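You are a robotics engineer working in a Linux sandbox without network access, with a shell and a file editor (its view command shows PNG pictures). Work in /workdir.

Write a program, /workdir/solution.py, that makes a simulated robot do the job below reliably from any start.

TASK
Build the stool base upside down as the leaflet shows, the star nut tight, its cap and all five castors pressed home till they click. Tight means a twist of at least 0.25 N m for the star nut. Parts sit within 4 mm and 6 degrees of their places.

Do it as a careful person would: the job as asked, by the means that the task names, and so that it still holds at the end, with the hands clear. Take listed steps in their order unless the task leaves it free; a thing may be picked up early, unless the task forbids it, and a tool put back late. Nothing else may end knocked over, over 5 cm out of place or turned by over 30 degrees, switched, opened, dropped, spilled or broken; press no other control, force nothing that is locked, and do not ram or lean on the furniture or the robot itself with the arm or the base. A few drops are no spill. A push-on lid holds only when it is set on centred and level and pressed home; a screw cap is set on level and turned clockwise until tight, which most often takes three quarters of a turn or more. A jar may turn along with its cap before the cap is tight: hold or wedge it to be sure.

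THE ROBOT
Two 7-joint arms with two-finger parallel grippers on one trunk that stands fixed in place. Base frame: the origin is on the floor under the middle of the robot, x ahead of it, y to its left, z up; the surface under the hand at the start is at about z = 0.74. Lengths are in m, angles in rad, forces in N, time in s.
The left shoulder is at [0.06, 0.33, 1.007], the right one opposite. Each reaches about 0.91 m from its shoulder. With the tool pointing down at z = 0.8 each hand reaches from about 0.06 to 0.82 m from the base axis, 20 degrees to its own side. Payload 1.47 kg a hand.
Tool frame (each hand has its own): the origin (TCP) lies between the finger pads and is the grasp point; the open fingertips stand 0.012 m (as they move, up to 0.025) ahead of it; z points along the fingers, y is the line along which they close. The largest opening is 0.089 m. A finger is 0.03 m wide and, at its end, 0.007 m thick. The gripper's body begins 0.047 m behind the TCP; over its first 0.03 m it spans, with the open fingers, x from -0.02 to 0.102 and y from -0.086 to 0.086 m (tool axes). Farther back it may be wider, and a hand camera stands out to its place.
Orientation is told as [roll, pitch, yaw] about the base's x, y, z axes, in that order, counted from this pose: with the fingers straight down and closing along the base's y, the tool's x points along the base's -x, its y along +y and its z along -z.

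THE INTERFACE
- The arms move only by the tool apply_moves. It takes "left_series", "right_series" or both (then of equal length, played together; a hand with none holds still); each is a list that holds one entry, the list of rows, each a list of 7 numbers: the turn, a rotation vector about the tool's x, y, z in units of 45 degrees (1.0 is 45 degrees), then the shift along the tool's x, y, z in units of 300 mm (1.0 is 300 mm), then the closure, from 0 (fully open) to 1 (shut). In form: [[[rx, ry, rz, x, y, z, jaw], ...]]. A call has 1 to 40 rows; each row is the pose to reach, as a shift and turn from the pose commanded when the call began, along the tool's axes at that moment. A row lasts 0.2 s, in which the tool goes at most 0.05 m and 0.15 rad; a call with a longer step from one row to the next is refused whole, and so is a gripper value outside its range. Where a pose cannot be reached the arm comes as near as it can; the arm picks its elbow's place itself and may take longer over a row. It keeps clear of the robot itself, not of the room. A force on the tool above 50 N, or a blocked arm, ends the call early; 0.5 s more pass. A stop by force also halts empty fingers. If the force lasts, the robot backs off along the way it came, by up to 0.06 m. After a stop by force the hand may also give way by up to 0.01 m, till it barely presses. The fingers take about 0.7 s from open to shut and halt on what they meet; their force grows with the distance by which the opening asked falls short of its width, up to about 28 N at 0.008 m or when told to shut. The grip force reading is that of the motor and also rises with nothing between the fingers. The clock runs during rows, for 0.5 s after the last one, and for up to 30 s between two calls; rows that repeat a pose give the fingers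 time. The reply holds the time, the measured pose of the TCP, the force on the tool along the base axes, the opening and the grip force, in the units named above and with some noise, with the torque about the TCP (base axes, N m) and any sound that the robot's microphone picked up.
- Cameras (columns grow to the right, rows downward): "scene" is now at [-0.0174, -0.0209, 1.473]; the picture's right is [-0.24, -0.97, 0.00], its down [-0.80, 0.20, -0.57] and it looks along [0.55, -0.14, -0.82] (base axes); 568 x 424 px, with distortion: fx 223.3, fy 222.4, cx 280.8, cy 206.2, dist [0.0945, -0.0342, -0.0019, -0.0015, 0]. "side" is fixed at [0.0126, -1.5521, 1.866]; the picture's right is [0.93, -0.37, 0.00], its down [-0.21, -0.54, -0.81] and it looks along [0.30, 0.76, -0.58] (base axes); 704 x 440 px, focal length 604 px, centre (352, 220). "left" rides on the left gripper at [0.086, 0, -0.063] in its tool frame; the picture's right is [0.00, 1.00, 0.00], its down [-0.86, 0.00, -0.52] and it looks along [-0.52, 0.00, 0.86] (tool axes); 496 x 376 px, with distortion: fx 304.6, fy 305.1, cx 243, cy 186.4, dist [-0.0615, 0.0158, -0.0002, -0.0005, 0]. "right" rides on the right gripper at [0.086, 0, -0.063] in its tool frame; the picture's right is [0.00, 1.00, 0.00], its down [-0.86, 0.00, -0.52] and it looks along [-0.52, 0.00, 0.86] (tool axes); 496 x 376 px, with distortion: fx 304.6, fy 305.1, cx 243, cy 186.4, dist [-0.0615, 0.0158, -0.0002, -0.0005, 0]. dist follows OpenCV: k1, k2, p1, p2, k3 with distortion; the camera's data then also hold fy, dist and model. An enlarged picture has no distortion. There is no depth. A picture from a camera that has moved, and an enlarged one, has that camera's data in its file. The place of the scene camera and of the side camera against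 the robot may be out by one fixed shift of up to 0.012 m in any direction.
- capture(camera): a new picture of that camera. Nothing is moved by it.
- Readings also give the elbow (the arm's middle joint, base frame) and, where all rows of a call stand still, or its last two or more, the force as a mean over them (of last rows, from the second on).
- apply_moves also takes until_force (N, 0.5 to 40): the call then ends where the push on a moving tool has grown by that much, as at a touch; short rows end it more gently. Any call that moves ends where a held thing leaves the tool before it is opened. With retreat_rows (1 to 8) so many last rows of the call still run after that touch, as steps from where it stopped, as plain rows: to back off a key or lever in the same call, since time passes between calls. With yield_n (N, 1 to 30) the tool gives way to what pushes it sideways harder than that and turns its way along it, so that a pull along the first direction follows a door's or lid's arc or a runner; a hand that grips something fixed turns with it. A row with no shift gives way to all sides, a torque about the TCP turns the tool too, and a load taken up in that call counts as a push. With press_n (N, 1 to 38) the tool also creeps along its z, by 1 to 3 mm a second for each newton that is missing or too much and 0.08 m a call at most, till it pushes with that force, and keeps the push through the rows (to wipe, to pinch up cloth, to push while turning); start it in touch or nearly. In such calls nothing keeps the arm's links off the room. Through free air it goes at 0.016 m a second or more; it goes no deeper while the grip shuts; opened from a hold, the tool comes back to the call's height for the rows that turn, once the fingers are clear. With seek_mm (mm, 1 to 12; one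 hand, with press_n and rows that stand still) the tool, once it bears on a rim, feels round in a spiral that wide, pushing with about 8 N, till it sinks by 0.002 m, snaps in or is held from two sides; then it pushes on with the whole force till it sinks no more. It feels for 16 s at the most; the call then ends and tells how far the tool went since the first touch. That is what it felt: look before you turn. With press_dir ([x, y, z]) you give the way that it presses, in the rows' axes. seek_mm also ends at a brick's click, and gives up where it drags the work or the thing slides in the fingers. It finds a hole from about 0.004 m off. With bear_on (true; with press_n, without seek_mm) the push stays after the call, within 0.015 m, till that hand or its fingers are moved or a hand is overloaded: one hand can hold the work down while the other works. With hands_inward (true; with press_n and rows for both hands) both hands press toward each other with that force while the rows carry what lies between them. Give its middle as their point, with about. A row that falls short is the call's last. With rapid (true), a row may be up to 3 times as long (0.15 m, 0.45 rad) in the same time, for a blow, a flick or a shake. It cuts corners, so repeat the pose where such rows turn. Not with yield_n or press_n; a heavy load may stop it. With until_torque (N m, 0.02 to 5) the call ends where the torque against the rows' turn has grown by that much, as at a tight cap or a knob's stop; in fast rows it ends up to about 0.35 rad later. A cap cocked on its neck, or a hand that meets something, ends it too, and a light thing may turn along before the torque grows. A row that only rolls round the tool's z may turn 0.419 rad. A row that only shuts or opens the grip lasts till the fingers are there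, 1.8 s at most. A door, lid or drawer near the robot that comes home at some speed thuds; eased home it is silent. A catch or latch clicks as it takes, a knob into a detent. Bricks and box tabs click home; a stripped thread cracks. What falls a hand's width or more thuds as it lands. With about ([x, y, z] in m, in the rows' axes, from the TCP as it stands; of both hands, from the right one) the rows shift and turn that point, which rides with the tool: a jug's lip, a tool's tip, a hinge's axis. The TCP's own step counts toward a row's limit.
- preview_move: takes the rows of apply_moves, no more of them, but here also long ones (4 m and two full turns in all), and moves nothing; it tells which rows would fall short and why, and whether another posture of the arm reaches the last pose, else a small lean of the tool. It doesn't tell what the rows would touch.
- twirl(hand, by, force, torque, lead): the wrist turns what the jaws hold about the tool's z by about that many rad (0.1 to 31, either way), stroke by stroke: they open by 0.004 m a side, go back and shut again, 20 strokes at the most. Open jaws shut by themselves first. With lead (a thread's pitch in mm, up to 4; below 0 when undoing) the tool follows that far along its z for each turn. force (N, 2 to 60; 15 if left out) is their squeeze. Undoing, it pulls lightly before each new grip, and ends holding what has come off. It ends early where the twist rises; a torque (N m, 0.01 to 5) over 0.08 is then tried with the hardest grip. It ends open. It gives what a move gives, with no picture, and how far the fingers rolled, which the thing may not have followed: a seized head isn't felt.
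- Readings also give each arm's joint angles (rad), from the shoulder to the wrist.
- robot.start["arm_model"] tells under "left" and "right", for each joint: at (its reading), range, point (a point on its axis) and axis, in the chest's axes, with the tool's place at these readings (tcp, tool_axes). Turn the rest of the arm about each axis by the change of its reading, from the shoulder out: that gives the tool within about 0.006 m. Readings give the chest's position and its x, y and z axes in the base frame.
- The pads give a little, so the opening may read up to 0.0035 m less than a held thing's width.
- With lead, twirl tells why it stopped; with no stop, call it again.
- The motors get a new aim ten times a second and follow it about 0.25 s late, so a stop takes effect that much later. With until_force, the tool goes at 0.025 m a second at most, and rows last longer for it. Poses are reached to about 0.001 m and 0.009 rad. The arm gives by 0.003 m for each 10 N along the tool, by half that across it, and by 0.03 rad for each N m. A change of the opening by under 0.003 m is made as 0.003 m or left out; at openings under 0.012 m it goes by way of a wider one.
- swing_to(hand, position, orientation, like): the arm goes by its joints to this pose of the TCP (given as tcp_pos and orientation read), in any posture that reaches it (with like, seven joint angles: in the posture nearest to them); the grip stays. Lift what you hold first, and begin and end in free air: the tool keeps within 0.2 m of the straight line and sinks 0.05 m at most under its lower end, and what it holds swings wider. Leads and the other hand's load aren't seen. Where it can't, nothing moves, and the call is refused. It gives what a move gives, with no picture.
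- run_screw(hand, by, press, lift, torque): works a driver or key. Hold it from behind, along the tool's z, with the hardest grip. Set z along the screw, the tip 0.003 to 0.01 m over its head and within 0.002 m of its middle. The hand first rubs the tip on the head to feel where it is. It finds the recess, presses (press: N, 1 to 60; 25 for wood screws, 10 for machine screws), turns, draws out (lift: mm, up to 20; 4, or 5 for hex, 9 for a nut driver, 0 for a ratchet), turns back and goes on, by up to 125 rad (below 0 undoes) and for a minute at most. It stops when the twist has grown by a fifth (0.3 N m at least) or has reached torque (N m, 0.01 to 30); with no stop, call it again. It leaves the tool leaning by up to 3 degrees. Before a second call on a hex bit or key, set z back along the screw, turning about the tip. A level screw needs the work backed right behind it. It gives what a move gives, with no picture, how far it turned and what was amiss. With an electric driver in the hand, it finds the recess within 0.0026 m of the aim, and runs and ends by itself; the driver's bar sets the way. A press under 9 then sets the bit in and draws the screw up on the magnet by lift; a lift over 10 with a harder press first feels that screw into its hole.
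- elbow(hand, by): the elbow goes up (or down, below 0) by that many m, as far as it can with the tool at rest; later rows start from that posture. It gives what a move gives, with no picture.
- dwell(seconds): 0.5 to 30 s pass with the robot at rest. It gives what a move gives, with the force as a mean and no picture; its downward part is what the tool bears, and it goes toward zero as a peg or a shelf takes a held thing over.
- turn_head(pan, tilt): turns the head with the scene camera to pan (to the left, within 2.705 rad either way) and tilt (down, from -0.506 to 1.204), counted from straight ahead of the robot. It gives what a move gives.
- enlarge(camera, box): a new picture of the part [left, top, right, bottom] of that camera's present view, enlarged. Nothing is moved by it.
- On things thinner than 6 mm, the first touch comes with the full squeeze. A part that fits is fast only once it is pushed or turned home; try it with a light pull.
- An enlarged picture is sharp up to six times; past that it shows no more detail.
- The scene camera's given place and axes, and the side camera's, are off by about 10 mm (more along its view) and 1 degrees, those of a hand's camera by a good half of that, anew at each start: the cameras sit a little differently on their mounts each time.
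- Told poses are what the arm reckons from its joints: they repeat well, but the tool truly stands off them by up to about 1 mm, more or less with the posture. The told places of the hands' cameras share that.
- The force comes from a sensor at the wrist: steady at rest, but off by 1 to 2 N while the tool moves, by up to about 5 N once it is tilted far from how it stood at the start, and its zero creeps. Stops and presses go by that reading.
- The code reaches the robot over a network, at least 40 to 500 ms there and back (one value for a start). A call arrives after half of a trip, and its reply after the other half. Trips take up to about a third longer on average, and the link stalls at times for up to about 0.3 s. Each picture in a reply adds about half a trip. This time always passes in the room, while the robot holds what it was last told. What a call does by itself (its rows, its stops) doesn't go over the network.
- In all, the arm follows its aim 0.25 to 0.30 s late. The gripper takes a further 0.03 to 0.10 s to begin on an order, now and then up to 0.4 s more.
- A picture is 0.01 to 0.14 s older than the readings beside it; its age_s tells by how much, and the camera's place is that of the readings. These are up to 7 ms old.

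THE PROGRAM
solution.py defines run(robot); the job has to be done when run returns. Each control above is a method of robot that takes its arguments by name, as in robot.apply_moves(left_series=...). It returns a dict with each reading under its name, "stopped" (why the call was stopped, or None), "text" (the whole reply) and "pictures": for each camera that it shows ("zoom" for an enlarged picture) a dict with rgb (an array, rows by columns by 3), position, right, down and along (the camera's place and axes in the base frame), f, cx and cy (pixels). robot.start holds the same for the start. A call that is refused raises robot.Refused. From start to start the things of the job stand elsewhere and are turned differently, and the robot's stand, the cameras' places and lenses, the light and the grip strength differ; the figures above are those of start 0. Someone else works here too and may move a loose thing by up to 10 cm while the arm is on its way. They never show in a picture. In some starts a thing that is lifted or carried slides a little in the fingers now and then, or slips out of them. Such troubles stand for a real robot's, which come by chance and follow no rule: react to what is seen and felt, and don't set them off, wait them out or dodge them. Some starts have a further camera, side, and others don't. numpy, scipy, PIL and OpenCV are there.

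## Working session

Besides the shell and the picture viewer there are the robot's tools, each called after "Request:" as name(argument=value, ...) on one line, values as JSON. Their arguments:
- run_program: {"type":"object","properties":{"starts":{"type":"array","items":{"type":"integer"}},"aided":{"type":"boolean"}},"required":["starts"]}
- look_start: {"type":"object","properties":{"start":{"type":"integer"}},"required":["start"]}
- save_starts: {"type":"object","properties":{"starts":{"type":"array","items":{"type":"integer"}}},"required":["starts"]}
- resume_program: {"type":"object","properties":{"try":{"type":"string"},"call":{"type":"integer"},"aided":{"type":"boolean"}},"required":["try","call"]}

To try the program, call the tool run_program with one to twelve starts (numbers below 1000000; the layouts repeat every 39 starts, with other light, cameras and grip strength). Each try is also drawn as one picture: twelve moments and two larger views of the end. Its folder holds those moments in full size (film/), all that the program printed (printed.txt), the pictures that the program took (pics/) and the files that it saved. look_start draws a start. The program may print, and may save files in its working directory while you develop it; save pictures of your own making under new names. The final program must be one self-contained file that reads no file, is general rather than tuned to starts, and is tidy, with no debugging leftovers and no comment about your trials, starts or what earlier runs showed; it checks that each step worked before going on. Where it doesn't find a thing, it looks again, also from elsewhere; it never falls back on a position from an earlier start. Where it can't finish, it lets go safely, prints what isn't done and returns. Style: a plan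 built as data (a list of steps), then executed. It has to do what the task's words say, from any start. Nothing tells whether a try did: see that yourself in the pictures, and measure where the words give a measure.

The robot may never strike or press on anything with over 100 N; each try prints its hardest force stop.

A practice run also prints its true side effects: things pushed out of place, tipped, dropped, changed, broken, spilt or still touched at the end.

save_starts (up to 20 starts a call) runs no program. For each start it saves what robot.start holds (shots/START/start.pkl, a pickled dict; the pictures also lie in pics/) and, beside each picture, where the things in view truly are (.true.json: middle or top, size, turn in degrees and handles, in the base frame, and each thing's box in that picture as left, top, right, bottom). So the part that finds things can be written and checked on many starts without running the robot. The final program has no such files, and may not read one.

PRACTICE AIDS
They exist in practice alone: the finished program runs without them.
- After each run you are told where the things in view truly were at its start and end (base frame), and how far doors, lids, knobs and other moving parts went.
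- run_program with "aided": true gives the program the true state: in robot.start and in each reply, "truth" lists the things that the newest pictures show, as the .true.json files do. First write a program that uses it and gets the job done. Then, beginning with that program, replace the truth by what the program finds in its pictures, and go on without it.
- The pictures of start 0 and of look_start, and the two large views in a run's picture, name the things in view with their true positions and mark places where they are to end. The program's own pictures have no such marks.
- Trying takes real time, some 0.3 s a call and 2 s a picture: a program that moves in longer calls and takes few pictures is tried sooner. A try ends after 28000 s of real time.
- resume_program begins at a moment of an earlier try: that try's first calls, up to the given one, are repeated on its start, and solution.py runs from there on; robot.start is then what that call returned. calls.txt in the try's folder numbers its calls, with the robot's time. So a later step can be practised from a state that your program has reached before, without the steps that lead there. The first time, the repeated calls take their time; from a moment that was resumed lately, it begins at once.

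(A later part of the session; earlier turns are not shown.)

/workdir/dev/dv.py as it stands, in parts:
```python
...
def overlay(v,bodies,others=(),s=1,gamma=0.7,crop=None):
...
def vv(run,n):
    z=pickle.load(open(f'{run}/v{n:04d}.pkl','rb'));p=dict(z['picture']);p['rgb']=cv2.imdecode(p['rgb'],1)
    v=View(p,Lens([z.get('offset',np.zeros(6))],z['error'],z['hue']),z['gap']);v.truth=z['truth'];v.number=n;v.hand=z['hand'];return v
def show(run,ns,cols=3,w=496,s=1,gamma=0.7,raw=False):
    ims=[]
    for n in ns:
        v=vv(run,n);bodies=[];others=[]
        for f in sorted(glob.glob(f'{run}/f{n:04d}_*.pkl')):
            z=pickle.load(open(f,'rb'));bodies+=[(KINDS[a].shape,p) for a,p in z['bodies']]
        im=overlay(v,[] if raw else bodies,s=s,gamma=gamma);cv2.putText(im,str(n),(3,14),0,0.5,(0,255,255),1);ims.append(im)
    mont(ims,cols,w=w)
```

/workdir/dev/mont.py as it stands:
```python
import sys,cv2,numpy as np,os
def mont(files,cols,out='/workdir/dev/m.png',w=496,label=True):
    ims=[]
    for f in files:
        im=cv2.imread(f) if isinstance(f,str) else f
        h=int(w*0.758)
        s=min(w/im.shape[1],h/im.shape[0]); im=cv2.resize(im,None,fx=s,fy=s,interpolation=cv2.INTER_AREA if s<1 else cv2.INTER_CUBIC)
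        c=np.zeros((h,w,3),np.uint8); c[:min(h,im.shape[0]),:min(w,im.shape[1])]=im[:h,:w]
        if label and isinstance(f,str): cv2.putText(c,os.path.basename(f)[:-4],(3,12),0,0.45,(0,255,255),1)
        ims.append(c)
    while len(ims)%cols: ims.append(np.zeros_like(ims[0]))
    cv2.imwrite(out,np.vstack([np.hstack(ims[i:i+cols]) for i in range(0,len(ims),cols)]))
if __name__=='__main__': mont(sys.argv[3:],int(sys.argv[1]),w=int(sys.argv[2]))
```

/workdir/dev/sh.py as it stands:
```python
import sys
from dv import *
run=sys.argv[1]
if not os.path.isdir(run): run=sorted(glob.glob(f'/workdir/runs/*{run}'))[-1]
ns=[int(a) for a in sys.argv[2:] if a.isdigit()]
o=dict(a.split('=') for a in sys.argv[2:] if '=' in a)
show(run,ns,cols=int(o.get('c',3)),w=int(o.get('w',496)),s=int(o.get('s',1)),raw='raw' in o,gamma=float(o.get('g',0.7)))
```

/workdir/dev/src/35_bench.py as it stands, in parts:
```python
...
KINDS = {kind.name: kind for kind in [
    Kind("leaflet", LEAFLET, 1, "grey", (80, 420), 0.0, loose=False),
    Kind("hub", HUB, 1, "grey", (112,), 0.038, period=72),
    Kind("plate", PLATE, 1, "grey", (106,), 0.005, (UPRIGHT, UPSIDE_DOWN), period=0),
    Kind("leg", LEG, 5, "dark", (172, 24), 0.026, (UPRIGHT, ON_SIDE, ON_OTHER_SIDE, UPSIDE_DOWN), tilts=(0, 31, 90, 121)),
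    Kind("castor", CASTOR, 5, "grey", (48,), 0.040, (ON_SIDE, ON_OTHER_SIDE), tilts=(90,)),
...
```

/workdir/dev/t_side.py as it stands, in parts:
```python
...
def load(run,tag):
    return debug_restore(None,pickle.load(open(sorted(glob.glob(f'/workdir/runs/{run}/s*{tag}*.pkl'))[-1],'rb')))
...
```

View /workdir/dev/m.png

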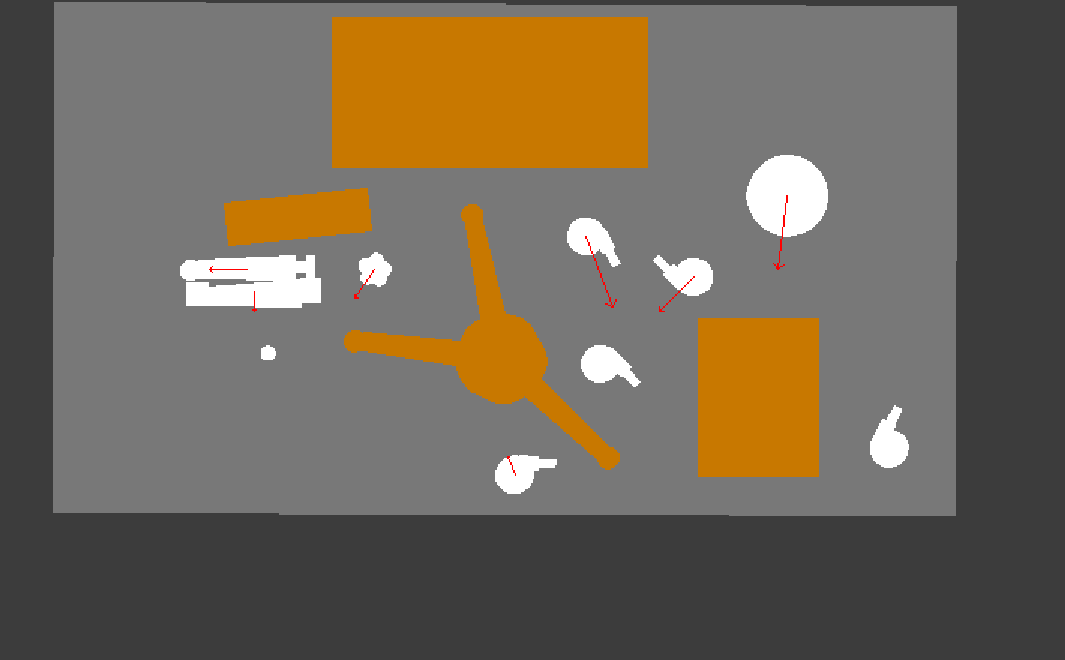

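```bash
cd /workdir/dev; sed -n 95,234p src/30_vision.py
```

```text
    return cv2.dilate(image, disc)


def sampled(image, pixels):
    """An image at an array of pixel positions (rows by columns by 2)."""
    return cv2.remap(image, pixels.astype(np.float32), None, cv2.INTER_LINEAR)


def visible_edges(view, bodies, others=()):
    """The edge points of the bodies that the view shows: base-frame points, pixels and normals in the picture."""
    eye = view.pose[:3, 3]
    parts = [(pose, *shape.outline(carry(inv(pose), eye))) for shape, pose in bodies]
    points = np.vstack([carry(pose, p) for pose, p, _ in parts])
    directions = np.vstack([d @ pose[:3, :3].T for pose, _, d in parts])
    pixels = view.project(points)
    along = view.project(points + 1e-4 * directions) - pixels
    keep = view.shows(pixels, 3) & (length(along) > 0.25e-4 / view.pixel_size(points))
    blockers = [(body, 0.45 * MM) for body in bodies] + [(body, -1 * MM) for body in [view.fingers, *others]]
    for (shape, pose), shrink in blockers:
        rays = unit(eye - points)
        near = keep & (length(np.cross(carry(pose, shape.middle) - points, rays)) < shape.radius + 2 * MM)
        free = shape.entry(carry(inv(pose), points[near]), rays[near] @ pose[:3, :3], shrink)
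        keep[near] = free > length(eye - points[near])
    return points[keep], pixels[keep], unit(along[keep])[:, ::-1] * [1, -1]


def nearest_edges(view, pixels, normals, reach):
    """For each pixel, the offset along its normal to the likeliest edge in the picture, and that edge's weight."""
    steps = np.arange(-np.ceil(reach) - 1, np.ceil(reach) + 2)
    tangents = normals[:, ::-1] * [1, -1]
    line = pixels[:, None] + normals[:, None] * steps[:, None]
    gx, gy = (sum(sampled(g, line + k * tangents[:, None]) for k in (-2, 0, 2)) / 3 for g in view.slopes)
    across, along = (length(gx * v[:, :1, None] + gy * v[:, 1:, None]) for v in (normals, tangents))
    before, middle, after = across[:, :-2], across[:, 1:-1], across[:, 2:]
    clean = np.maximum(middle - 1.5 * along[:, 1:-1] - 0.4, 0)
    weight = clean / (clean + 2) * ((middle >= before) & (middle > after))
    best = np.arange(len(pixels)), (weight * np.exp(-0.5 * (steps[1:-1] / reach) ** 2)).argmax(1)
    fraction = 0.5 * (before - after)[best] / np.minimum((before - 2 * middle + after)[best], -1e-6)
    return steps[1:-1][best[1]] + np.clip(fraction, -0.5, 0.5), weight[best]


def fit(members, pose, views, freedom, others=(), reaches=(4, 3, 2, 1.5, 1, 0.7), axes=np.eye(3)):
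    """Moves a pose till the edges of its members (shape, place in that pose) lie on those of the pictures.

    freedom tells how far the pose may be off, as shifts and turns along the given axes; reaches, in mm, tell
    how far edges are sought in each round.  Returns the pose and the share of the edges that then agree.
    """
    bulk = max(members, key=lambda member: member[0].radius)
    spread = np.concatenate([freedom, [SIZE_DOUBT / bulk[0].radius], np.full(2 * len(views), AIM_DOUBT)])
    moved, agreement = np.zeros(len(spread)), 0.0
    for reach in reaches:
        parts = []
        for k, view in enumerate(views):
            points, pixels, normals = visible_edges(view, [(s, pose @ place) for s, place in members], others)
            if len(points) < 8:
                continue
            size, aim = view.pixel_size(pose[:3, 3]), slice(7 + 2 * k, 9 + 2 * k)
            offsets, strength = nearest_edges(view, pixels + moved[aim] / size, normals, max(1.5, reach * MM / size))
            local = carry(inv(view.pose), points)
            slope = np.column_stack([normals, -(normals * local[:, :2]).sum(1) / local[:, 2]])
            slope = slope * size * view.focal / local[:, 2:] @ view.pose[:3, :3].T
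            slopes = np.zeros((len(points), len(spread)))
            slopes[:, :6] = np.hstack([slope @ axes, np.cross(points - pose[:3, 3], slope) @ axes])
            slopes[:, 6] = (slope * (points - carry(pose @ bulk[1], bulk[0].middle))).sum(1)
            slopes[:, aim] = normals * (len(views) > 1)
            parts.append((slopes, offsets * size, strength, *np.outer([size, min(1, 60 / len(points))], np.ones(len(points)))))
        if not parts:
            return pose, 0.0
        slopes, misses, strength, sizes, shares = (np.concatenate(part) for part in zip(*parts))
        noise, scales = 0.15 * MM + 0.4 * sizes, np.maximum(0.3 * reach * MM, 0.5 * sizes)
        step = np.zeros(len(spread))
        for widen in (4, 2, 1, 1, 1):
            trust = strength * shares / noise ** 2 / (1 + ((misses - slopes @ step) / (widen * scales)) ** 2)
            step = np.linalg.solve(slopes.T * trust @ slopes + np.diag(spread ** -2.0),
                                   slopes.T @ (trust * misses) - moved / spread ** 2)
        moved += step
        moved[6:] = 0, *np.clip(moved[7:], -2.5 * AIM_DOUBT, 2.5 * AIM_DOUBT)
        pose = shift(*axes @ step[:3]) @ turned_at(pose, turn(axes @ step[3:6]), pose[:3, 3])
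        agreement = np.mean(np.sqrt(strength) * np.exp(-0.5 * ((misses - slopes @ step) / (1.4 * noise)) ** 2))
    return pose, agreement


def alone(shape):
    return [(shape, np.eye(4))]


def slide(members, guesses, view, radius, others=(), level=True):
    """Slides each guessed pose about, level or square to the view, up to a radius; the best match comes first."""
    middle = np.mean([guess[:3, 3] for guess in guesses], 0)
    zoom = min(1.0, view.pixel_size(middle) / (0.9 * MM))
    gx, gy = (cv2.resize(g, None, fx=zoom, fy=zoom) / zoom ** 0.5 for g in view.gradients(0.8 / zoom))
    span = int(radius * zoom / view.pixel_size(middle)) + 1
    maps = []
    for angle in np.arange(12) * 15 * DEG:
        across, along = (length(gx * np.cos(a) + gy * np.sin(a)) for a in (angle, angle + np.pi / 2))
        clean = np.maximum(across - 1.5 * along - 0.5, 0).astype(np.float32)
        maps.append(np.pad(cv2.GaussianBlur(clean / (clean + 4), (0, 0), 0.7), span + 1))
    windows = np.lib.stride_tricks.sliding_window_view(np.array(maps), (2 * span + 1,) * 2, (1, 2))
    found = []
    for guess in guesses:
        _, pixels, normals = visible_edges(view, [(shape, guess @ place) for shape, place in members], others)
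        if len(pixels) < 8:
            continue
        every = slice(None, None, len(pixels) // 150 + 1)
        columns, rows = ((pixels[every] + 0.5) * zoom + 0.5).round().astype(int).T
        bins = np.round(heading(normals[every].T) / (15 * DEG)).astype(int) % 12
        scores = windows[bins, rows, columns].mean(0)
        offset = (np.array(np.unravel_index(scores.argmax(), scores.shape))[::-1] - span) / zoom
        centre = carry(guess, members[0][0].middle)
        step = (view.on_plane(view.project(centre) + offset, centre[2]) - centre if level else
                view.pose[:3, :2] @ offset * view.pixel_size(centre))
        found.append(((scores.max() - 0.1) * len(pixels) ** 0.4, shift(*step) @ guess))
    return [pose for _, pose in sorted(found, key=lambda item: -item[0])]


def best_of(fits, members, views, others=()):
    """Of several fits (pose, agreement), the one that explains the most edges."""
    def merit(pose, agreement):
        bodies = [(shape, pose @ place) for shape, place in members]
        return (agreement - 0.3) * sum(len(visible_edges(view, bodies, others)[0]) for view in views) ** 0.6

    return max(fits, key=lambda item: merit(*item))


def buried(shape, pose, others):
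    """Whether a good part of a body would lie inside others."""
    points = carry(pose, np.vstack([shape.edges[:, :3], shape.barrels[:, :3]]))
    inside = [other.entry(carry(inv(place), points), Z[None], 2.5 * MM) < 0 for other, place in others
              if apart(place, pose) < shape.radius + 2 * other.radius]
    return bool(inside) and np.any(inside, 0).mean() > 0.04


def locate(members, guesses, views, radius, freedom, others=(), keep=4):
    """The best fit, and its agreement, from guesses that are slid about in the first view."""
    ranked = slide(members, guesses, views[0], radius, others)
    starts = list(itertools.islice((pose for pose in ranked if not buried(members[0][0], pose, others)), keep))
    fits = [fit(members, pose, views, freedom, others) for pose in starts or ranked[:keep]]
    return best_of(fits, members, views, others) if fits else (guesses[0], 0.0)
```

```bash
cd /workdir/dev; python3 sh.py 025_start308 411 417 422 456 461 500 c=3 w=500
```

```text
(no output)
```

View /workdir/dev/m.png

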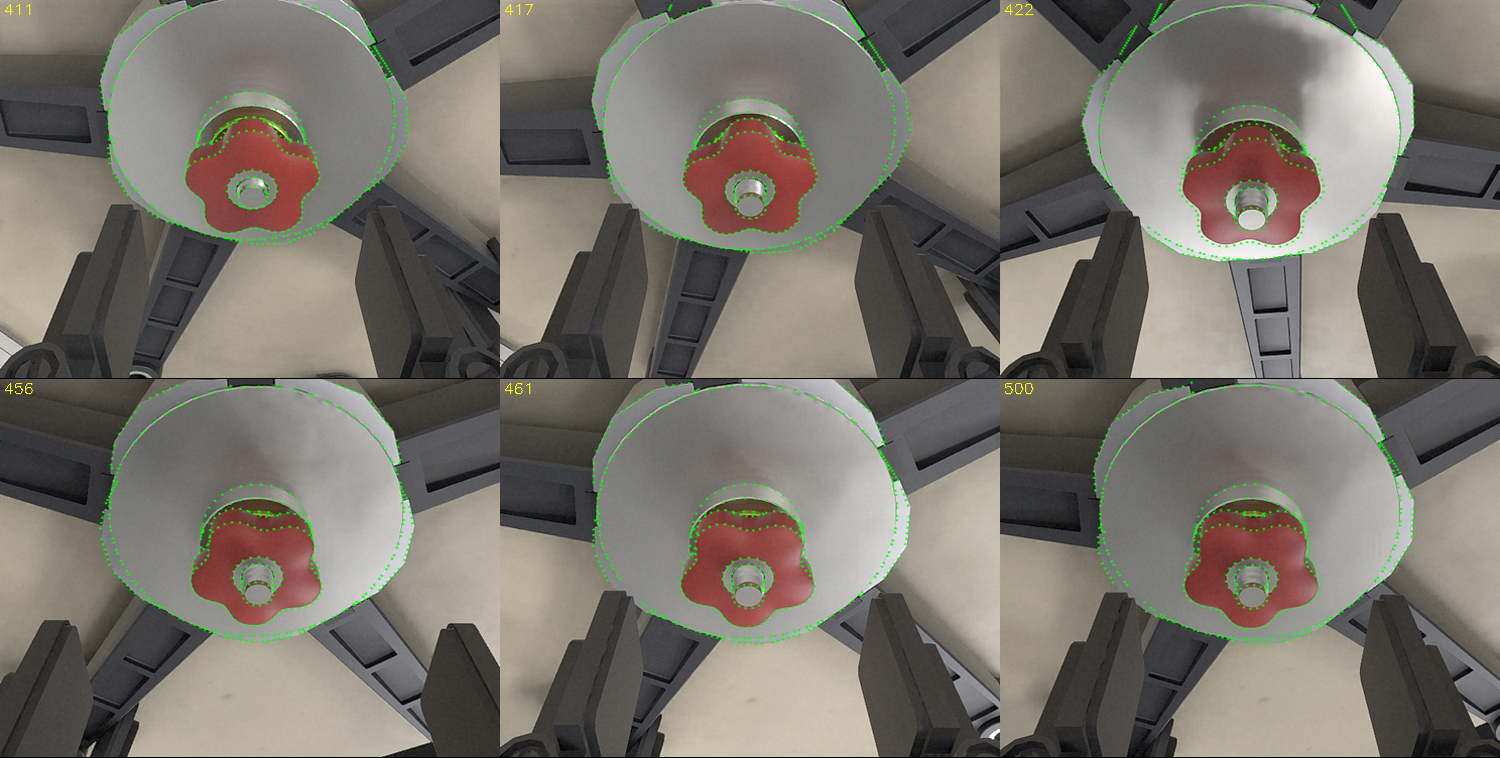

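```bash
cd /workdir/dev; awk '/lay_the_washer/{f=1} /set_the_star/{f=0} f' ../runs/025_start297/log.txt | grep -v "swing\|^found\|^carry" | grep -v "apply  \[" | sed 's/, / /g; s/  */ /g; s/the force on the tool changed.*//; s/.press_dir.: \[[^]]*\]//' | cut -c1-200 | head -130
```

```text
STATE 247 lay_the_washer_o real 1244
plan washer [0.7955 0.3218 0.7594] 1.416
 #253 look l [ 1. -0.2 0.3 1.8 -2.9 0.4]
 #257 look l [-0.7 1.4 -0.1 -3.9 3.9 -2.1]
examine washer [0.7949 0.322 0.7593] 0 0.7871
 leaning [0.7947 0.3219 0.7602] 0 0.7891 0.0009967
plan washer [0.7949 0.322 0.7593] 1.416
pick washer left cost 1.416 lean 15 15 slope -1.993e-05 open 0.044 [-0.0003 -0. 0.0206]
 #261 look l [ 1.2 -0.2 0.3 6.5 3.4 0.8]
hover [-0.54 -0.95 -0.03 -0.04 0.02 0. ] 0.7173
 #263 t=660.7 l apply {'until_force': 6} [0.7898 0.3183 0.7779] F [0.1 -0.3 0.4] M [0.07 0.02 0.03] gap 0.0445 0 
 #266 look l [ 0.5 -0.1 0.7 -5.5 -1. -2.4]
load [-1. -0. -0.54 -0.06 2.64 -0.15] 0.7462 0.4645
 #270 look l [ 0.1 -0.6 0.2 0.5 2.5 -1.6]
load [-1.56 -0.14 -3.07 -0.07 -1.85 -0.16] 0.7297 0.06874
core [ 1.33 -0.66 0.1 0.01 0. -0. ] 0.6298
line up [-3.33 1.52 14.3 ] [ 0.02 -0.04 0. ]
 #271 t=673.3 l apply {'until_force': 7} [0.5594 0.0594 0.8416] F [0.4 -0.3 0.5] M [0.08 0.07 0.03] gap 0.0288 27.8 
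 #272 look l [ 0.7 -0.8 0.3 0.5 -0.2 0.9]
load [ 0. 0. 0. -0. -0. 0.] 0.8105 0.7905
core [0.31 0.11 0.06 0.07 0.08 0. ] 0.7012
line up [-0.68 -0.29 6.02] [ 0.04 -0.06 0. ]
 #273 t=675.8 l apply {'until_force': 7} [0.5607 0.0594 0.8353] F [0.3 -0.4 0.0] M [0.07 0.04 0.03] gap 0.0288 27.5 
 #274 look l [ 0.1 0.1 0.1 -3.1 -6.5 -0.2]
load [-0. 0. -0. 0. 0. -0.] 0.6753 0.6553
core [-0.29 0.04 -0.01 0.04 0.09 0. ] 0.7197
line up [ 0.28 -0.14 -0.07] [-0.33 0.23 -0. ]
 #275 t=678.4 l apply {'until_force': 4} [0.561 0.0593 0.8323] F [0.4 -0.4 0.8] M [0.09 0.05 0.03] gap 0.0288 27.8 stopped in row 5 (left hand): 
short [ 0.1696 -1.0442 23.8353]
 #276 t=683.2 l apply {'press_n': 12  'seek_mm': 4} [0.5588 0.0613 0.8192] F [-0.1 -1.3 0.7] M [0.09 0.05 0.04] gap 0.0288 28 stopped in row 5 (left hand): it sank and bears again or is held from two 
 #277 t=684.6 l apply {'until_force': 4} [0.5589 0.0613 0.8203] F [0.3 -0.6 0.3] M [0.06 0.07 0.03] gap 0.0288 28.4 
short [-2.2403 0.9005 12.0397]
 #279 look l [ 0.5 -1.1 0.6 0.7 1.9 0.6]
load [ 0. 0. -0. -0. 0. 0.] 0.7557 0.7357
core [ 0.49 -0.01 -0.01 0.02 0.09 0. ] 0.6784
line up [-1.78 1.72 6.59] [-0.88 0.45 -0. ]
 #280 t=689.4 l apply {'until_force': 7} [0.561 0.0595 0.842] F [0.6 -0.4 0.5] M [0.08 0.1 0.03] gap 0.0288 27.6 
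 #281 look l [ 0.6 0.2 -0.5 -2.8 6.8 -0.4]
load [ 0. -0. 0. 0. 0. 0.] 0.7574 0.7374
core [-0.31 0.14 0.01 0.05 0.11 0. ] 0.6902
line up [ 0.77 -0.43 6.68] [ 0.06 -0.42 -0. ]
 #282 t=691.9 l apply {'until_force': 7} [0.5597 0.0599 0.8351] F [0.4 -0.3 0.4] M [0.07 0.07 0.03] gap 0.0288 27.5 
 #283 look l [ 0.4 -0.5 0.1 1.1 -0.1 -0.2]
load [ 0.52 -0.06 -0.39 -0.08 -0.77 -0.2 ] 0.6675 0.6226
core [-0.16 -0.17 -0.02 0.06 0.05 0. ] 0.7076
line up [-0.2 0.01 0.15] [-0.03 0.32 0. ]
 #284 t=694.4 l apply {'until_force': 4} [0.5598 0.0599 0.8317] F [0.0 -0.2 0.7] M [0.07 0.06 0.04] gap 0.0288 28 stopped in row 4 (left hand): 
short [-0.6605 -0.3644 23.7694]
 #285 t=697.7 l apply {'press_n': 12  'seek_mm': 4} [0.5584 0.0608 0.819] F [0.3 -0.5 1.4] M [0.07 0.12 0.03] gap 0.0288 27.9 stopped in row 5 (left hand): it sank and bears again or is held from two 
 #286 t=699.1 l apply {'until_force': 4} [0.5582 0.0607 0.82] F [0.7 -0.4 0.2] M [0.09 0.09 0.04] gap 0.0288 27.7 
short [-2.1815 0.5355 12.5596]
 #288 look l [ 0.1 -0.4 0.4 2.3 0. 0. ]
load [ 0. 0. 0. -0. 0. -0.] 0.782 0.762
core [ 0.16 -0.15 0. 0.01 0.12 0. ] 0.6726
line up [-2.09 1. 6.66] [-0.29 0.68 0. ]
 #289 t=704.0 l apply {'until_force': 7} [0.5605 0.0597 0.841] F [0.5 -0.4 0.4] M [0.09 0.09 0.04] gap 0.0288 28.5 
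 #290 look l [ 0.4 0. 0.1 -0.3 4.4 1. ]
load [ 0. 0. 0. -0. -0. -0.] 0.811 0.791
core [0.13 0.14 0.03 0.01 0.17 0. ] 0.701
line up [ 0.35 -0.31 6.01] [ 0.13 -0.23 -0. ]
 #291 t=706.5 l apply {'until_force': 7} [0.5601 0.0597 0.8349] F [0.4 -0.3 0.3] M [0.08 0.06 0.04] gap 0.0288 28.4 
 #292 look l [-0. 0.3 0.1 -3. -3.6 -1. ]
load [-0.21 0.06 -0.16 0.02 0.79 0.04] 0.6627 0.6421
core [-0.01 -0.08 -0.04 0.03 0.05 0. ] 0.703
line up [-0.39 -0.24 -0.01] [-0.23 0.05 0. ]
 #293 t=709.1 l apply {'until_force': 4} [0.5598 0.0597 0.8318] F [0.1 -0.3 0.6] M [0.1 0.07 0.04] gap 0.0288 28.5 stopped in row 4 (left hand): 
short [-1.1958 -0.6601 23.988 ]
 #294 t=712.4 l apply {'press_n': 12  'seek_mm': 4} [0.5583 0.0609 0.8192] F [0.2 -0.5 0.5] M [0.09 0.07 0.04] gap 0.0288 28 stopped in row 5 (left hand): it sank and bears again or is held from two s
 #295 t=713.8 l apply {'until_force': 4} [0.5586 0.0608 0.8203] F [0.2 -0.4 0.3] M [0.09 0.04 0.03] gap 0.0288 28.1 
short [-2.8071 0.6376 12.6577]
TROUBLE lay the washer on the plate the washer did not go in 
 #300 look l [ 0.3 1.4 0.1 -1.1 0.9 1.6]
load [ 0.63 0.03 -0.48 -0.06 -2.18 -0.14] 0.7794 0.7301
 #302 t=729.1 l apply {'until_force': 4} [0.4626 0.2497 0.7682] F [0.2 0.0 0.3] M [0.01 0.04 0.02] gap 0.0288 27.6 stopped in row 9 (left hand): 
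 #308 look l [ 0.5 -0.4 0.4 0.1 0.2 2. ]
 #310 look l [ 0.6 -0.6 0.3 1.1 -0.6 0.5]
 #312 look l [ 1.3 -0.5 1.1 0.6 0.6 0.2]
 #314 look l [ 0.2 -0.3 0.9 2.1 2.5 2. ]
 #318 look r [ 0.2 -0.6 0.1 0.3 0.7 1.2]
 #320 look r [-0.4 -0.2 -0.4 -0.6 -1.2 1.2]
 #322 look r [-0.2 -0. -0. -1.2 -1.2 1.8]
 #324 look r [ 0.1 -0.5 -0.1 -0.2 -2.9 1.6]
resurvey [-1.2 2.1 0.6 -0.2 -0.2 8.5] 0.5378 [-1.2 2.1 0.6 -0.2 -0.2 8.5] 0.5371
 #327 look l [-2.1 -0.4 0.2 -0.1 1.4 -3.3]
 #329 look l [-1.2 0.7 -0.2 -1.8 -0.5 0.3]
seat washer [-1.97 -0.49 -1.23] 0.05883 0
 #333 look r [ 1. -0.8 0.3 -3.7 0.6 -2.6]
 #336 look r [ 0.6 -0.4 0.4 -2.1 0.7 -0.1]
examine castor [ 0.6668 -0.3666 0.7923] 90 0.2065
 leaning [ 0.6625 -0.3808 0.7929] 8 0.6481 0.05466
STATE 336 lay_the_washer_o real 1549
plan washer [0.4622 0.2535 0.7411] 2.207
 #340 look l [-0.7 0.5 -1.3 3.9 -3.4 2.7]
 #344 look l [-0. -0.2 -0.3 1.1 0.4 5.1]
examine washer [0.4623 0.2534 0.7411] 0 0.7797
 leaning [0.4625 0.2532 0.7422] 1 0.7848 0.001486
plan washer [0.4623 0.2534 0.7411] 2.207
pick washer left cost 2.207 lean 0.00412 0 slope 6.588e-06 open 0.044 [0. 0. 0.0257]
 #348 look l [-0.8 -0.3 -0.1 1.2 3.5 -1. ]
hover [-0.29 0.62 0.04 0.01 0. 0. ] 0.778
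 #350 t=863.4 l apply {'until_force': 6} [0.4618 0.2534 0.7657] F [0.4 -0.1 0.0] M [0.04 0.06 0.02] gap 0.0445 0 
 #351 t=865.9 l apply {'press_n': 2.5 } [0.462 0.2534 0.764] F [-0.6 0.2 2.8] M [0.0 0.11 0.02] gap 0.0445 1.1 
 #352 t=869.1 l apply {'press_n': 2.5 } [0.4623 0.253 0.7654] F [-0.6 -0.2 2.9] M [0.07 0.06 0.01] gap 0.0301 27.4 
 #354 look l [-1.2 0.3 0.7 1. -0.3 -0.6]
load [ 0.55 -0.46 -0.26 -0.06 -1.59 -0. ] 0.8801 0.6202
TROUBLE lay the washer on the plate the washer slipped out of the fingers 
 #362 look l [ 0.9 -0.7 -0.8 -0.8 -1.1 -0.4]
 #364 look l [ 0.4 -0.5 0.3 1.6 -0.8 1. ]
 #366 look l [ 0.6 -0.9 0.3 2.2 -0.3 -0.7]
 #368 look l [ 0.4 -0.1 0.1 0.7 -0.8 1.1]
 #371 look r [-0.7 -0. -0.1 2.4 0.5 1.9]
 #373 look r [-1.4 0.1 -0.2 -1. -0.6 0.1]
 #375 look r [ 0.4 0.5 -0.9 2.2 0.1 0.5]
 #377 look r [-0.4 -0.4 0.1 -0.2 0.2 0.4]
resurvey [-0.6 -1.5 -0.3 -0.1 0.2 -2.2] 0.5362 [-0.6 -1.5 -0.3 -0.1 0.2 -2.2] 0.5362
 #380 look l [-1.9 0.1 -0.4 0.1 3. 0.7]
 #382 look l [-1.4 0.5 -0.2 -1.8 -0.2 -1.7]
seat washer [-3.16 0.8 1.95] 0.04125 0.1353
STATE 382 lay_the_washer_o real 1667
plan washer [0.4282 0.2454 0.7412] 2.207
 #385 look l [-1.5 0.3 -0.3 3.3 3.6 -1.2]
 #389 look l [-0.6 0.1 0.4 -3.2 -1.5 4.6]
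examine washer [0.4281 0.2463 0.7409] 0 0.8098
 leaning [0.4282 0.2464 0.7416] 1 0.8111 0.00085
plan washer [0.4281 0.2463 0.7409] 2.207
pick washer left cost 2.207 lean 0.007789 0 slope -6.343e-06 open 0.044 [0. 0. 0.0257]
 #393 look l [-1. 0.2 -0.2 0. -3.4 -4.9]
hover [-0.18 0.86 0.04 0.01 0.02 0.01] 0.755
 #395 t=963.0 l apply {'until_force': 6} [0.4277 0.246 0.765] F [-0.1 -0.3 0.3] M [0.08 -0.01 0.01] gap 0.0435 0 
 #396 t=965.4 l apply {'press_n': 2.5 } [0.4281 0.2461 0.7641] F [-0.3 0.2 2.8] M [-0.01 -0.08 0.02] gap 0.0435 0.2 
```

```bash
cd /workdir/dev; ctx(){ grep -B$3 -A1 "TROUBLE.*$2" ../runs/025_start$1/log.txt | grep -v "swing\|^found\|^carry" | sed 's/, / /g; s/  */ /g; s/the force on the tool changed.*//; s/.press_dir.: \[[^]]*\]//' | cut -c1-200; echo ======; }; ctx 275 "not where it was fitted" 14; ctx 279 "not in the fingers" 12; ctx 291 "met something" 9;  ctx 309 "met something" 14; ctx 278 "did not close" 14; ctx 297 "did not close" 5; ctx 287 calibrate 6
```

```text
 #584 t=1481.5 l apply [0.4177 0.2733 0.8574] F [0.3 0.3 -1.2] M [-0.11 0.03 -0.04] gap 0.0888 0.1 
 #585 look l [-0.8 0.3 -0.5 1.3 6.1 -1.8]
 #586 t=1483.0 l apply [0.4182 0.2733 0.8635] F [0.5 0.7 -1.0] M [-0.15 0.05 -0.04] gap 0.0888 0 
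 #588 look l [-0.1 -0.7 -0.4 0.3 -0.5 2.6]
examine castor [0.4182 0.2324 0.7635] 90 0.7047
 leaning [0.4182 0.2322 0.764 ] 90 0.7135 0.0006757
plan castor [0.4182 0.2324 0.7635] 3.403
 #590 t=1499.7 l apply [0.6556 0.0269 0.8576] F [0.1 0.4 -0.8] M [-0.04 -0.06 -0.04] gap 0.0888 0 
 #591 look l [ 0.2 -0.6 -0.3 2.5 1.4 -4.4]
leg [-4.04 -3.63 -0. -0. 0. 6.63] [0.1282 0.1269]
TROUBLE press the five castors home a leg is not where it was fitted 
 #592 t=1502.7 l apply [0.6558 0.0273 0.9176] F [0.2 0.5 -1.1] M [-0.05 -0.07 -0.04] gap 0.0888 0 
======
 #419 t=1072.0 l apply [0.6504 0.3693 0.8178] F [0.3 0.0 0.7] M [0.03 0.04 0.0] gap 0.0316 0 
 #420 t=1075.0 l apply {'until_force': 6} [0.6508 0.3687 0.7672] F [0.5 -0.1 1.0] M [0.04 0.05 -0.01] gap 0.0316 0.1 
 #421 t=1076.5 l apply [0.6508 0.3686 0.7673] F [0.2 -0.1 0.6] M [0.04 0.01 -0.01] gap 0.018 27.9 
 #422 t=1078.6 l apply [0.6508 0.3687 0.8023] F [0.1 0.1 0.5] M [0.02 0.02 -0.01] gap 0.018 27.9 
 #423 look l [-0.1 0.1 -0.4 1.4 1.1 -7.9]
load [-0.15 -0.07 -0.07 -0. 0.15 -0. ] 0.8397 0.734
 #424 t=1080.8 l apply [0.6506 0.3684 0.8725] F [0.3 -0.2 0.7] M [0.06 0.01 0.0] gap 0.018 28.1 
 #426 t=1085.7 l apply [0.5301 -0.0011 0.8635] F [0.1 0.2 0.9] M [-0.01 0.0 0.0] gap 0.0151 24 
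 #427 look l [-0.6 -1. 0.4 2.5 1.7 -3.8]
load [ -4.52 1.18 27.81 0. 314.17 -0. ] 0.3178 0.06909
TROUBLE press the cap home the cap is not in the fingers as it was taken 
 #428 t=1089.3 l apply [0.5302 -0.0011 0.924] F [0.2 -0.1 0.8] M [0.04 0.01 -0.01] gap 0.0151 24.4 
======
plan leg [ 0.6981 -0.0695 0.7589] None
plan leg [0.3616 0.1962 0.7591] 0.1483
pick leg left cost 0.1483 lean 0.002789 0.004575 slope -4.865e-05 open 0.04394 [-0.015 0. 0.0396]
 #131 t=315.4 l apply [0.3636 0.1811 0.84] F [0.1 -0.2 0.1] M [0.04 0.02 0.0] gap 0.089 0 
 #132 look l [-0.3 0.2 -0.5 -0.2 0.2 1.3]
hover [ 0.21 -0.34 0.04 -0.02 0.18 1. ] 0.7273
 #133 t=317.3 l apply [0.3645 0.1821 0.8294] F [0.2 -0.2 0.0] M [0.03 0.02 0.0] gap 0.0445 0.1 
 #134 t=319.9 l apply {'until_force': 6} [0.3653 0.1815 0.793] F [0.0 0.1 0.9] M [0.04 0.07 -0.01] gap 0.0445 0.2 stopped in row 9 (left hand): 
TROUBLE drop the five legs into the hub the fingers met something on their way down to the leg 
 #135 t=322.0 l apply [0.3642 0.1816 0.8529] F [0.1 -0.2 0.1] M [0.04 0.02 0.0] gap 0.0445 0.1 
======
 #274 look r [ 1.6 -0.3 0.6 -1.4 1.2 0.8]
examine leg [0.4728 0.3629 0.7591] 0 0.6927
 leaning [0.4727 0.3626 0.7594] 1 0.713 0.0008797
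plan leg [0.4728 0.3629 0.7591] 0.3455
pick leg left cost 0.3455 lean 0.008058 0.005523 slope 0.0001406 open 0.04394 [-0.015 0. 0.0396]
 #275 t=674.8 l apply [0.2806 0.5599 1.0597] F [-0.3 0.2 0.1] M [-0.03 -0.04 -0.01] gap 0.0883 0.1 
 #278 t=683.1 l apply [0.4861 0.3563 0.8408] F [-0.7 0.5 0.2] M [-0.06 -0.07 -0.01] gap 0.0883 0 
 #279 look l [-1. -0.1 -1. -0.4 0.8 -7.3]
hover [ 0.89 -1.67 0.04 0. 0.18 -1.22] 0.7846
 #280 t=684.9 l apply [0.487 0.3576 0.829] F [-0.6 0.3 0.3] M [-0.03 -0.07 0.0] gap 0.044 0.1 
 #281 t=687.6 l apply {'until_force': 6} [0.4876 0.3583 0.793] F [-0.5 0.1 0.7] M [-0.01 -0.05 -0.01] gap 0.044 0 stopped in row 10 (left hand): 
TROUBLE drop the five legs into the hub the fingers met something on their way down to the leg 
 #282 t=689.7 l apply [0.487 0.3581 0.8531] F [-0.6 0.3 -0.1] M [-0.02 -0.06 -0.01] gap 0.044 0 
======
seat castor [ 0.64 -0.79 0.24] 0.02768 0.6096
STATE 668 castor_done real 3102
STATE 668 press_the_five_c real 3102
aside castor [ 0.3543 -0.3859 0.7936] -> [ 0.388 -0.504 0.7703] 90
pick castor right cost 0.9107 lean 45.02 79.55 slope 0.02619 open 0.065 [-0. -0. 0.0105]
 #669 t=1551.7 r apply [0.6617 -0.0655 0.8554] F [-3.5 -0.1 -0.3] M [0.04 -0.36 -0.4] gap 0.0888 0.1 
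 #670 t=1552.7 r apply [0.6614 -0.0653 0.8756] F [-3.7 0.5 0.4] M [-0.07 -0.39 -0.41] gap 0.0888 0.1 
 #672 t=1556.0 r apply [0.3582 -0.3927 0.8614] F [-3.8 0.2 -0.1] M [-0.01 -0.4 -0.42] gap 0.0888 0 
 #673 look r [ 0.4 -0.5 -0.5 -3.8 -0.3 2.2]
hover [ 0.41 -1.4 -1.26 9.54 0.11 -2.1 ] 0.5629
 #674 t=1557.7 r apply [0.3562 -0.394 0.85] F [-4.0 0.1 -0.1] M [0.01 -0.41 -0.44] gap 0.0647 0.1 
 #675 t=1560.6 r apply {'until_force': 6} [0.3554 -0.3945 0.8003] F [-4.9 -0.3 1.0] M [-0.01 -0.31 -0.39] gap 0.0652 0.8 
 #676 t=1562.3 r apply [0.3553 -0.3947 0.8013] F [-6.7 -0.2 3.6] M [-0.03 -0.29 -0.42] gap 0.0568 27.4 
TROUBLE press the five castors home the fingers did not close on the castor 
 #677 t=1564.0 r apply [0.3553 -0.3947 0.8014] F [-4.0 0.2 -0.2] M [0.0 -0.41 -0.44] gap 0.0661 0.1 
======
hover [-0.18 0.86 0.04 0.01 0.02 0.01] 0.755
 #394 t=959.9 l apply [0.4279 0.246 0.8153] F [-0.1 -0.2 0.0] M [0.06 0.0 0.02] gap 0.0435 0 
 #395 t=963.0 l apply {'until_force': 6} [0.4277 0.246 0.765] F [-0.1 -0.3 0.3] M [0.08 -0.01 0.01] gap 0.0435 0 
 #396 t=965.4 l apply {'press_n': 2.5 } [0.4281 0.2461 0.7641] F [-0.3 0.2 2.8] M [-0.01 -0.08 0.02] gap 0.0435 0.2 
 #397 t=968.5 l apply {'press_n': 2.5 } [0.4272 0.2462 0.7673] F [-0.2 -0.3 0.4] M [0.06 -0.02 0.02] gap 0 22.1 
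TROUBLE lay the washer on the plate the fingers did not close on the washer 
 #398 t=970.1 l apply [0.4275 0.2461 0.7679] F [-0.8 -0.1 2.4] M [0.1 0.01 0.02] gap 0.008 0.1 
======
 #37 look l [ 0.5 -0.4 0.3 0.1 -0.8 -0.6]
 #38 t=73.7 l apply [0.5577 -0.1849 0.9042] F [0.1 -0.6 0.0] M [0.07 0.0 -0.04] gap 0.0888 0.1 
 #40 t=80.3 l apply [0.458 -0.2421 0.8769] F [0.0 -0.5 -0.2] M [0.05 -0.02 0.07] gap 0.0888 0.1 
 #41 look l [-0.3 0.4 0. 0.9 -2.1 -1. ]
TROUBLE find the parts the hub was not seen well enough to calibrate on 
 #42 t=83.6 l apply [0.4586 -0.2417 0.9367] F [0.2 -0.5 -0.3] M [0.06 -0.02 0.06] gap 0.0888 0 
======
```

```bash
cd /workdir/dev; python3 t_press.py '025' | cut -c1-170; python3 t_press.py '02[23]' | cut -c1-170
```

```text
cap 18 10 clicked 10 Fz 19.7 radial ratio [0.19 0.27 0.32] moved in mm [-0.13  0.52  0.65] | coef [-0.16  0.31  0.04] resid 0.04 | move coef [ 6.85 -1.68  0.95] 0.27
castor 18 60 clicked 27 Fz 17.6 radial ratio [-0.08  0.09  0.21] moved in mm [-0.35  0.14  0.66] | coef [0.05 0.06 0.01] resid 0.08 | move coef [ 0.05  0.17 -0.09] 0.37
castor 28 33 clicked 33 Fz 28.1 radial ratio [-0.01  0.08  0.19] moved in mm [-0.27  0.36  0.94] | coef [-0.19  0.15  0.02] resid 0.06 | move coef [-1.92  1.03  0.1 ] 0.4
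cap 18 21 clicked 21 Fz 17.9 radial ratio [0.4  0.49 0.54] moved in mm [-2.17 -0.89 -0.15] | coef [ 0.24  0.41 -0.18] resid 0.05 | move coef [ 9.28 -3.83  1.39] 0.41
cap 38 2 clicked 0 Fz 38.7 radial ratio [0.34 0.39 0.43] moved in mm [-6.17 -5.04 -3.91] | coef [-60.93  17.63   0.05] resid 0.0 | move coef [-1443.44   403.35     1.84] 
castor 18 110 clicked 34 Fz 17.0 radial ratio [0.01 0.29 0.62] moved in mm [-4.04 -0.36  0.27] | coef [-0.73  0.61 -0.33] resid 0.08 | move coef [ 4.   -2.83  2.15] 0.93
castor 28 76 clicked 76 Fz 26.6 radial ratio [0.04 0.33 0.5 ] moved in mm [-8.72 -2.09  0.42] | coef [-0.61  0.52 -0.28] resid 0.05 | move coef [11.86 -7.45  4.76] 1.55
```

```bash
cd /workdir/dev; for r in 291 309; do grep -A60 "TROUBLE.*met something" ../runs/025_start$r/log.txt | grep "found leg\|examine leg" | head -6; echo; done; grep -A70 "TROUBLE.*not where it was fitted" ../runs/025_start275/log.txt | grep "resurvey\|^leg"; cat > t_m.py <<'E'
from dv import *
import sys
ims=[]
for a in sys.argv[1:]:
    r,n=a.split(':');run=sorted(glob.glob(f'/workdir/runs/*{r}'))[-1];n=int(n)
    v=vv(run,n);bodies=[]
    for f in sorted(glob.glob(f'{run}/f{n:04d}_*.pkl')):
        z=pickle.load(open(f,'rb'));bodies+=[(KINDS[a].shape,p) for a,p in z['bodies']]
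    im=overlay(v,bodies);cv2.putText(im,a,(3,14),0,0.5,(0,255,255),1);ims.append(im)
mont(ims,3,w=496)
E
python3 t_m.py 025_start275:591 025_start279:427 025_start291:132 025_start309:279 025_start278:673 025_start287:41
```

```text
found leg [0.3606 0.1369 0.7588] 1.07 0.48 0
found leg [ 0.6972 -0.0707  0.7586] 1.08 0.5 0
found leg [0.5095 0.2871 0.7591] 1.03 0.49 0
found leg [0.8649 0.5199 0.7559] 0.39 0.21 90
found leg [ 0.5149 -0.3055  0.7558] 0.28 0.14 90
examine leg [0.3591 0.1367 0.7591] 0 0.5732

found leg [0.4278 0.4372 0.7589] 1.32 0.7 0
found leg [ 0.5712 -0.1372  0.7588] 0.24 0.15 180
found leg [ 0.8704 -0.5965  0.7559] 0.34 0.26 90

resurvey [ -0.4  -2.8  -0.    0.   -0.  -18.1] 0.1205 [ -1.1 -24.2   0.   -0.1  -0.  -25.3] 0.5058
leg [ -1.8   -0.96  -0.01  -0.    -0.   -10.74] [0.8035 0.8035]
leg [ 0.05  0.01  0.32 -0.01  0.06  0.03] [0.5237]
leg [ 0.02  0.   -0.49 -0.    0.03  0.01] [0.4913]
leg [-0.02 -0.    0.13 -0.    0.01  0.01] [0.429]
```

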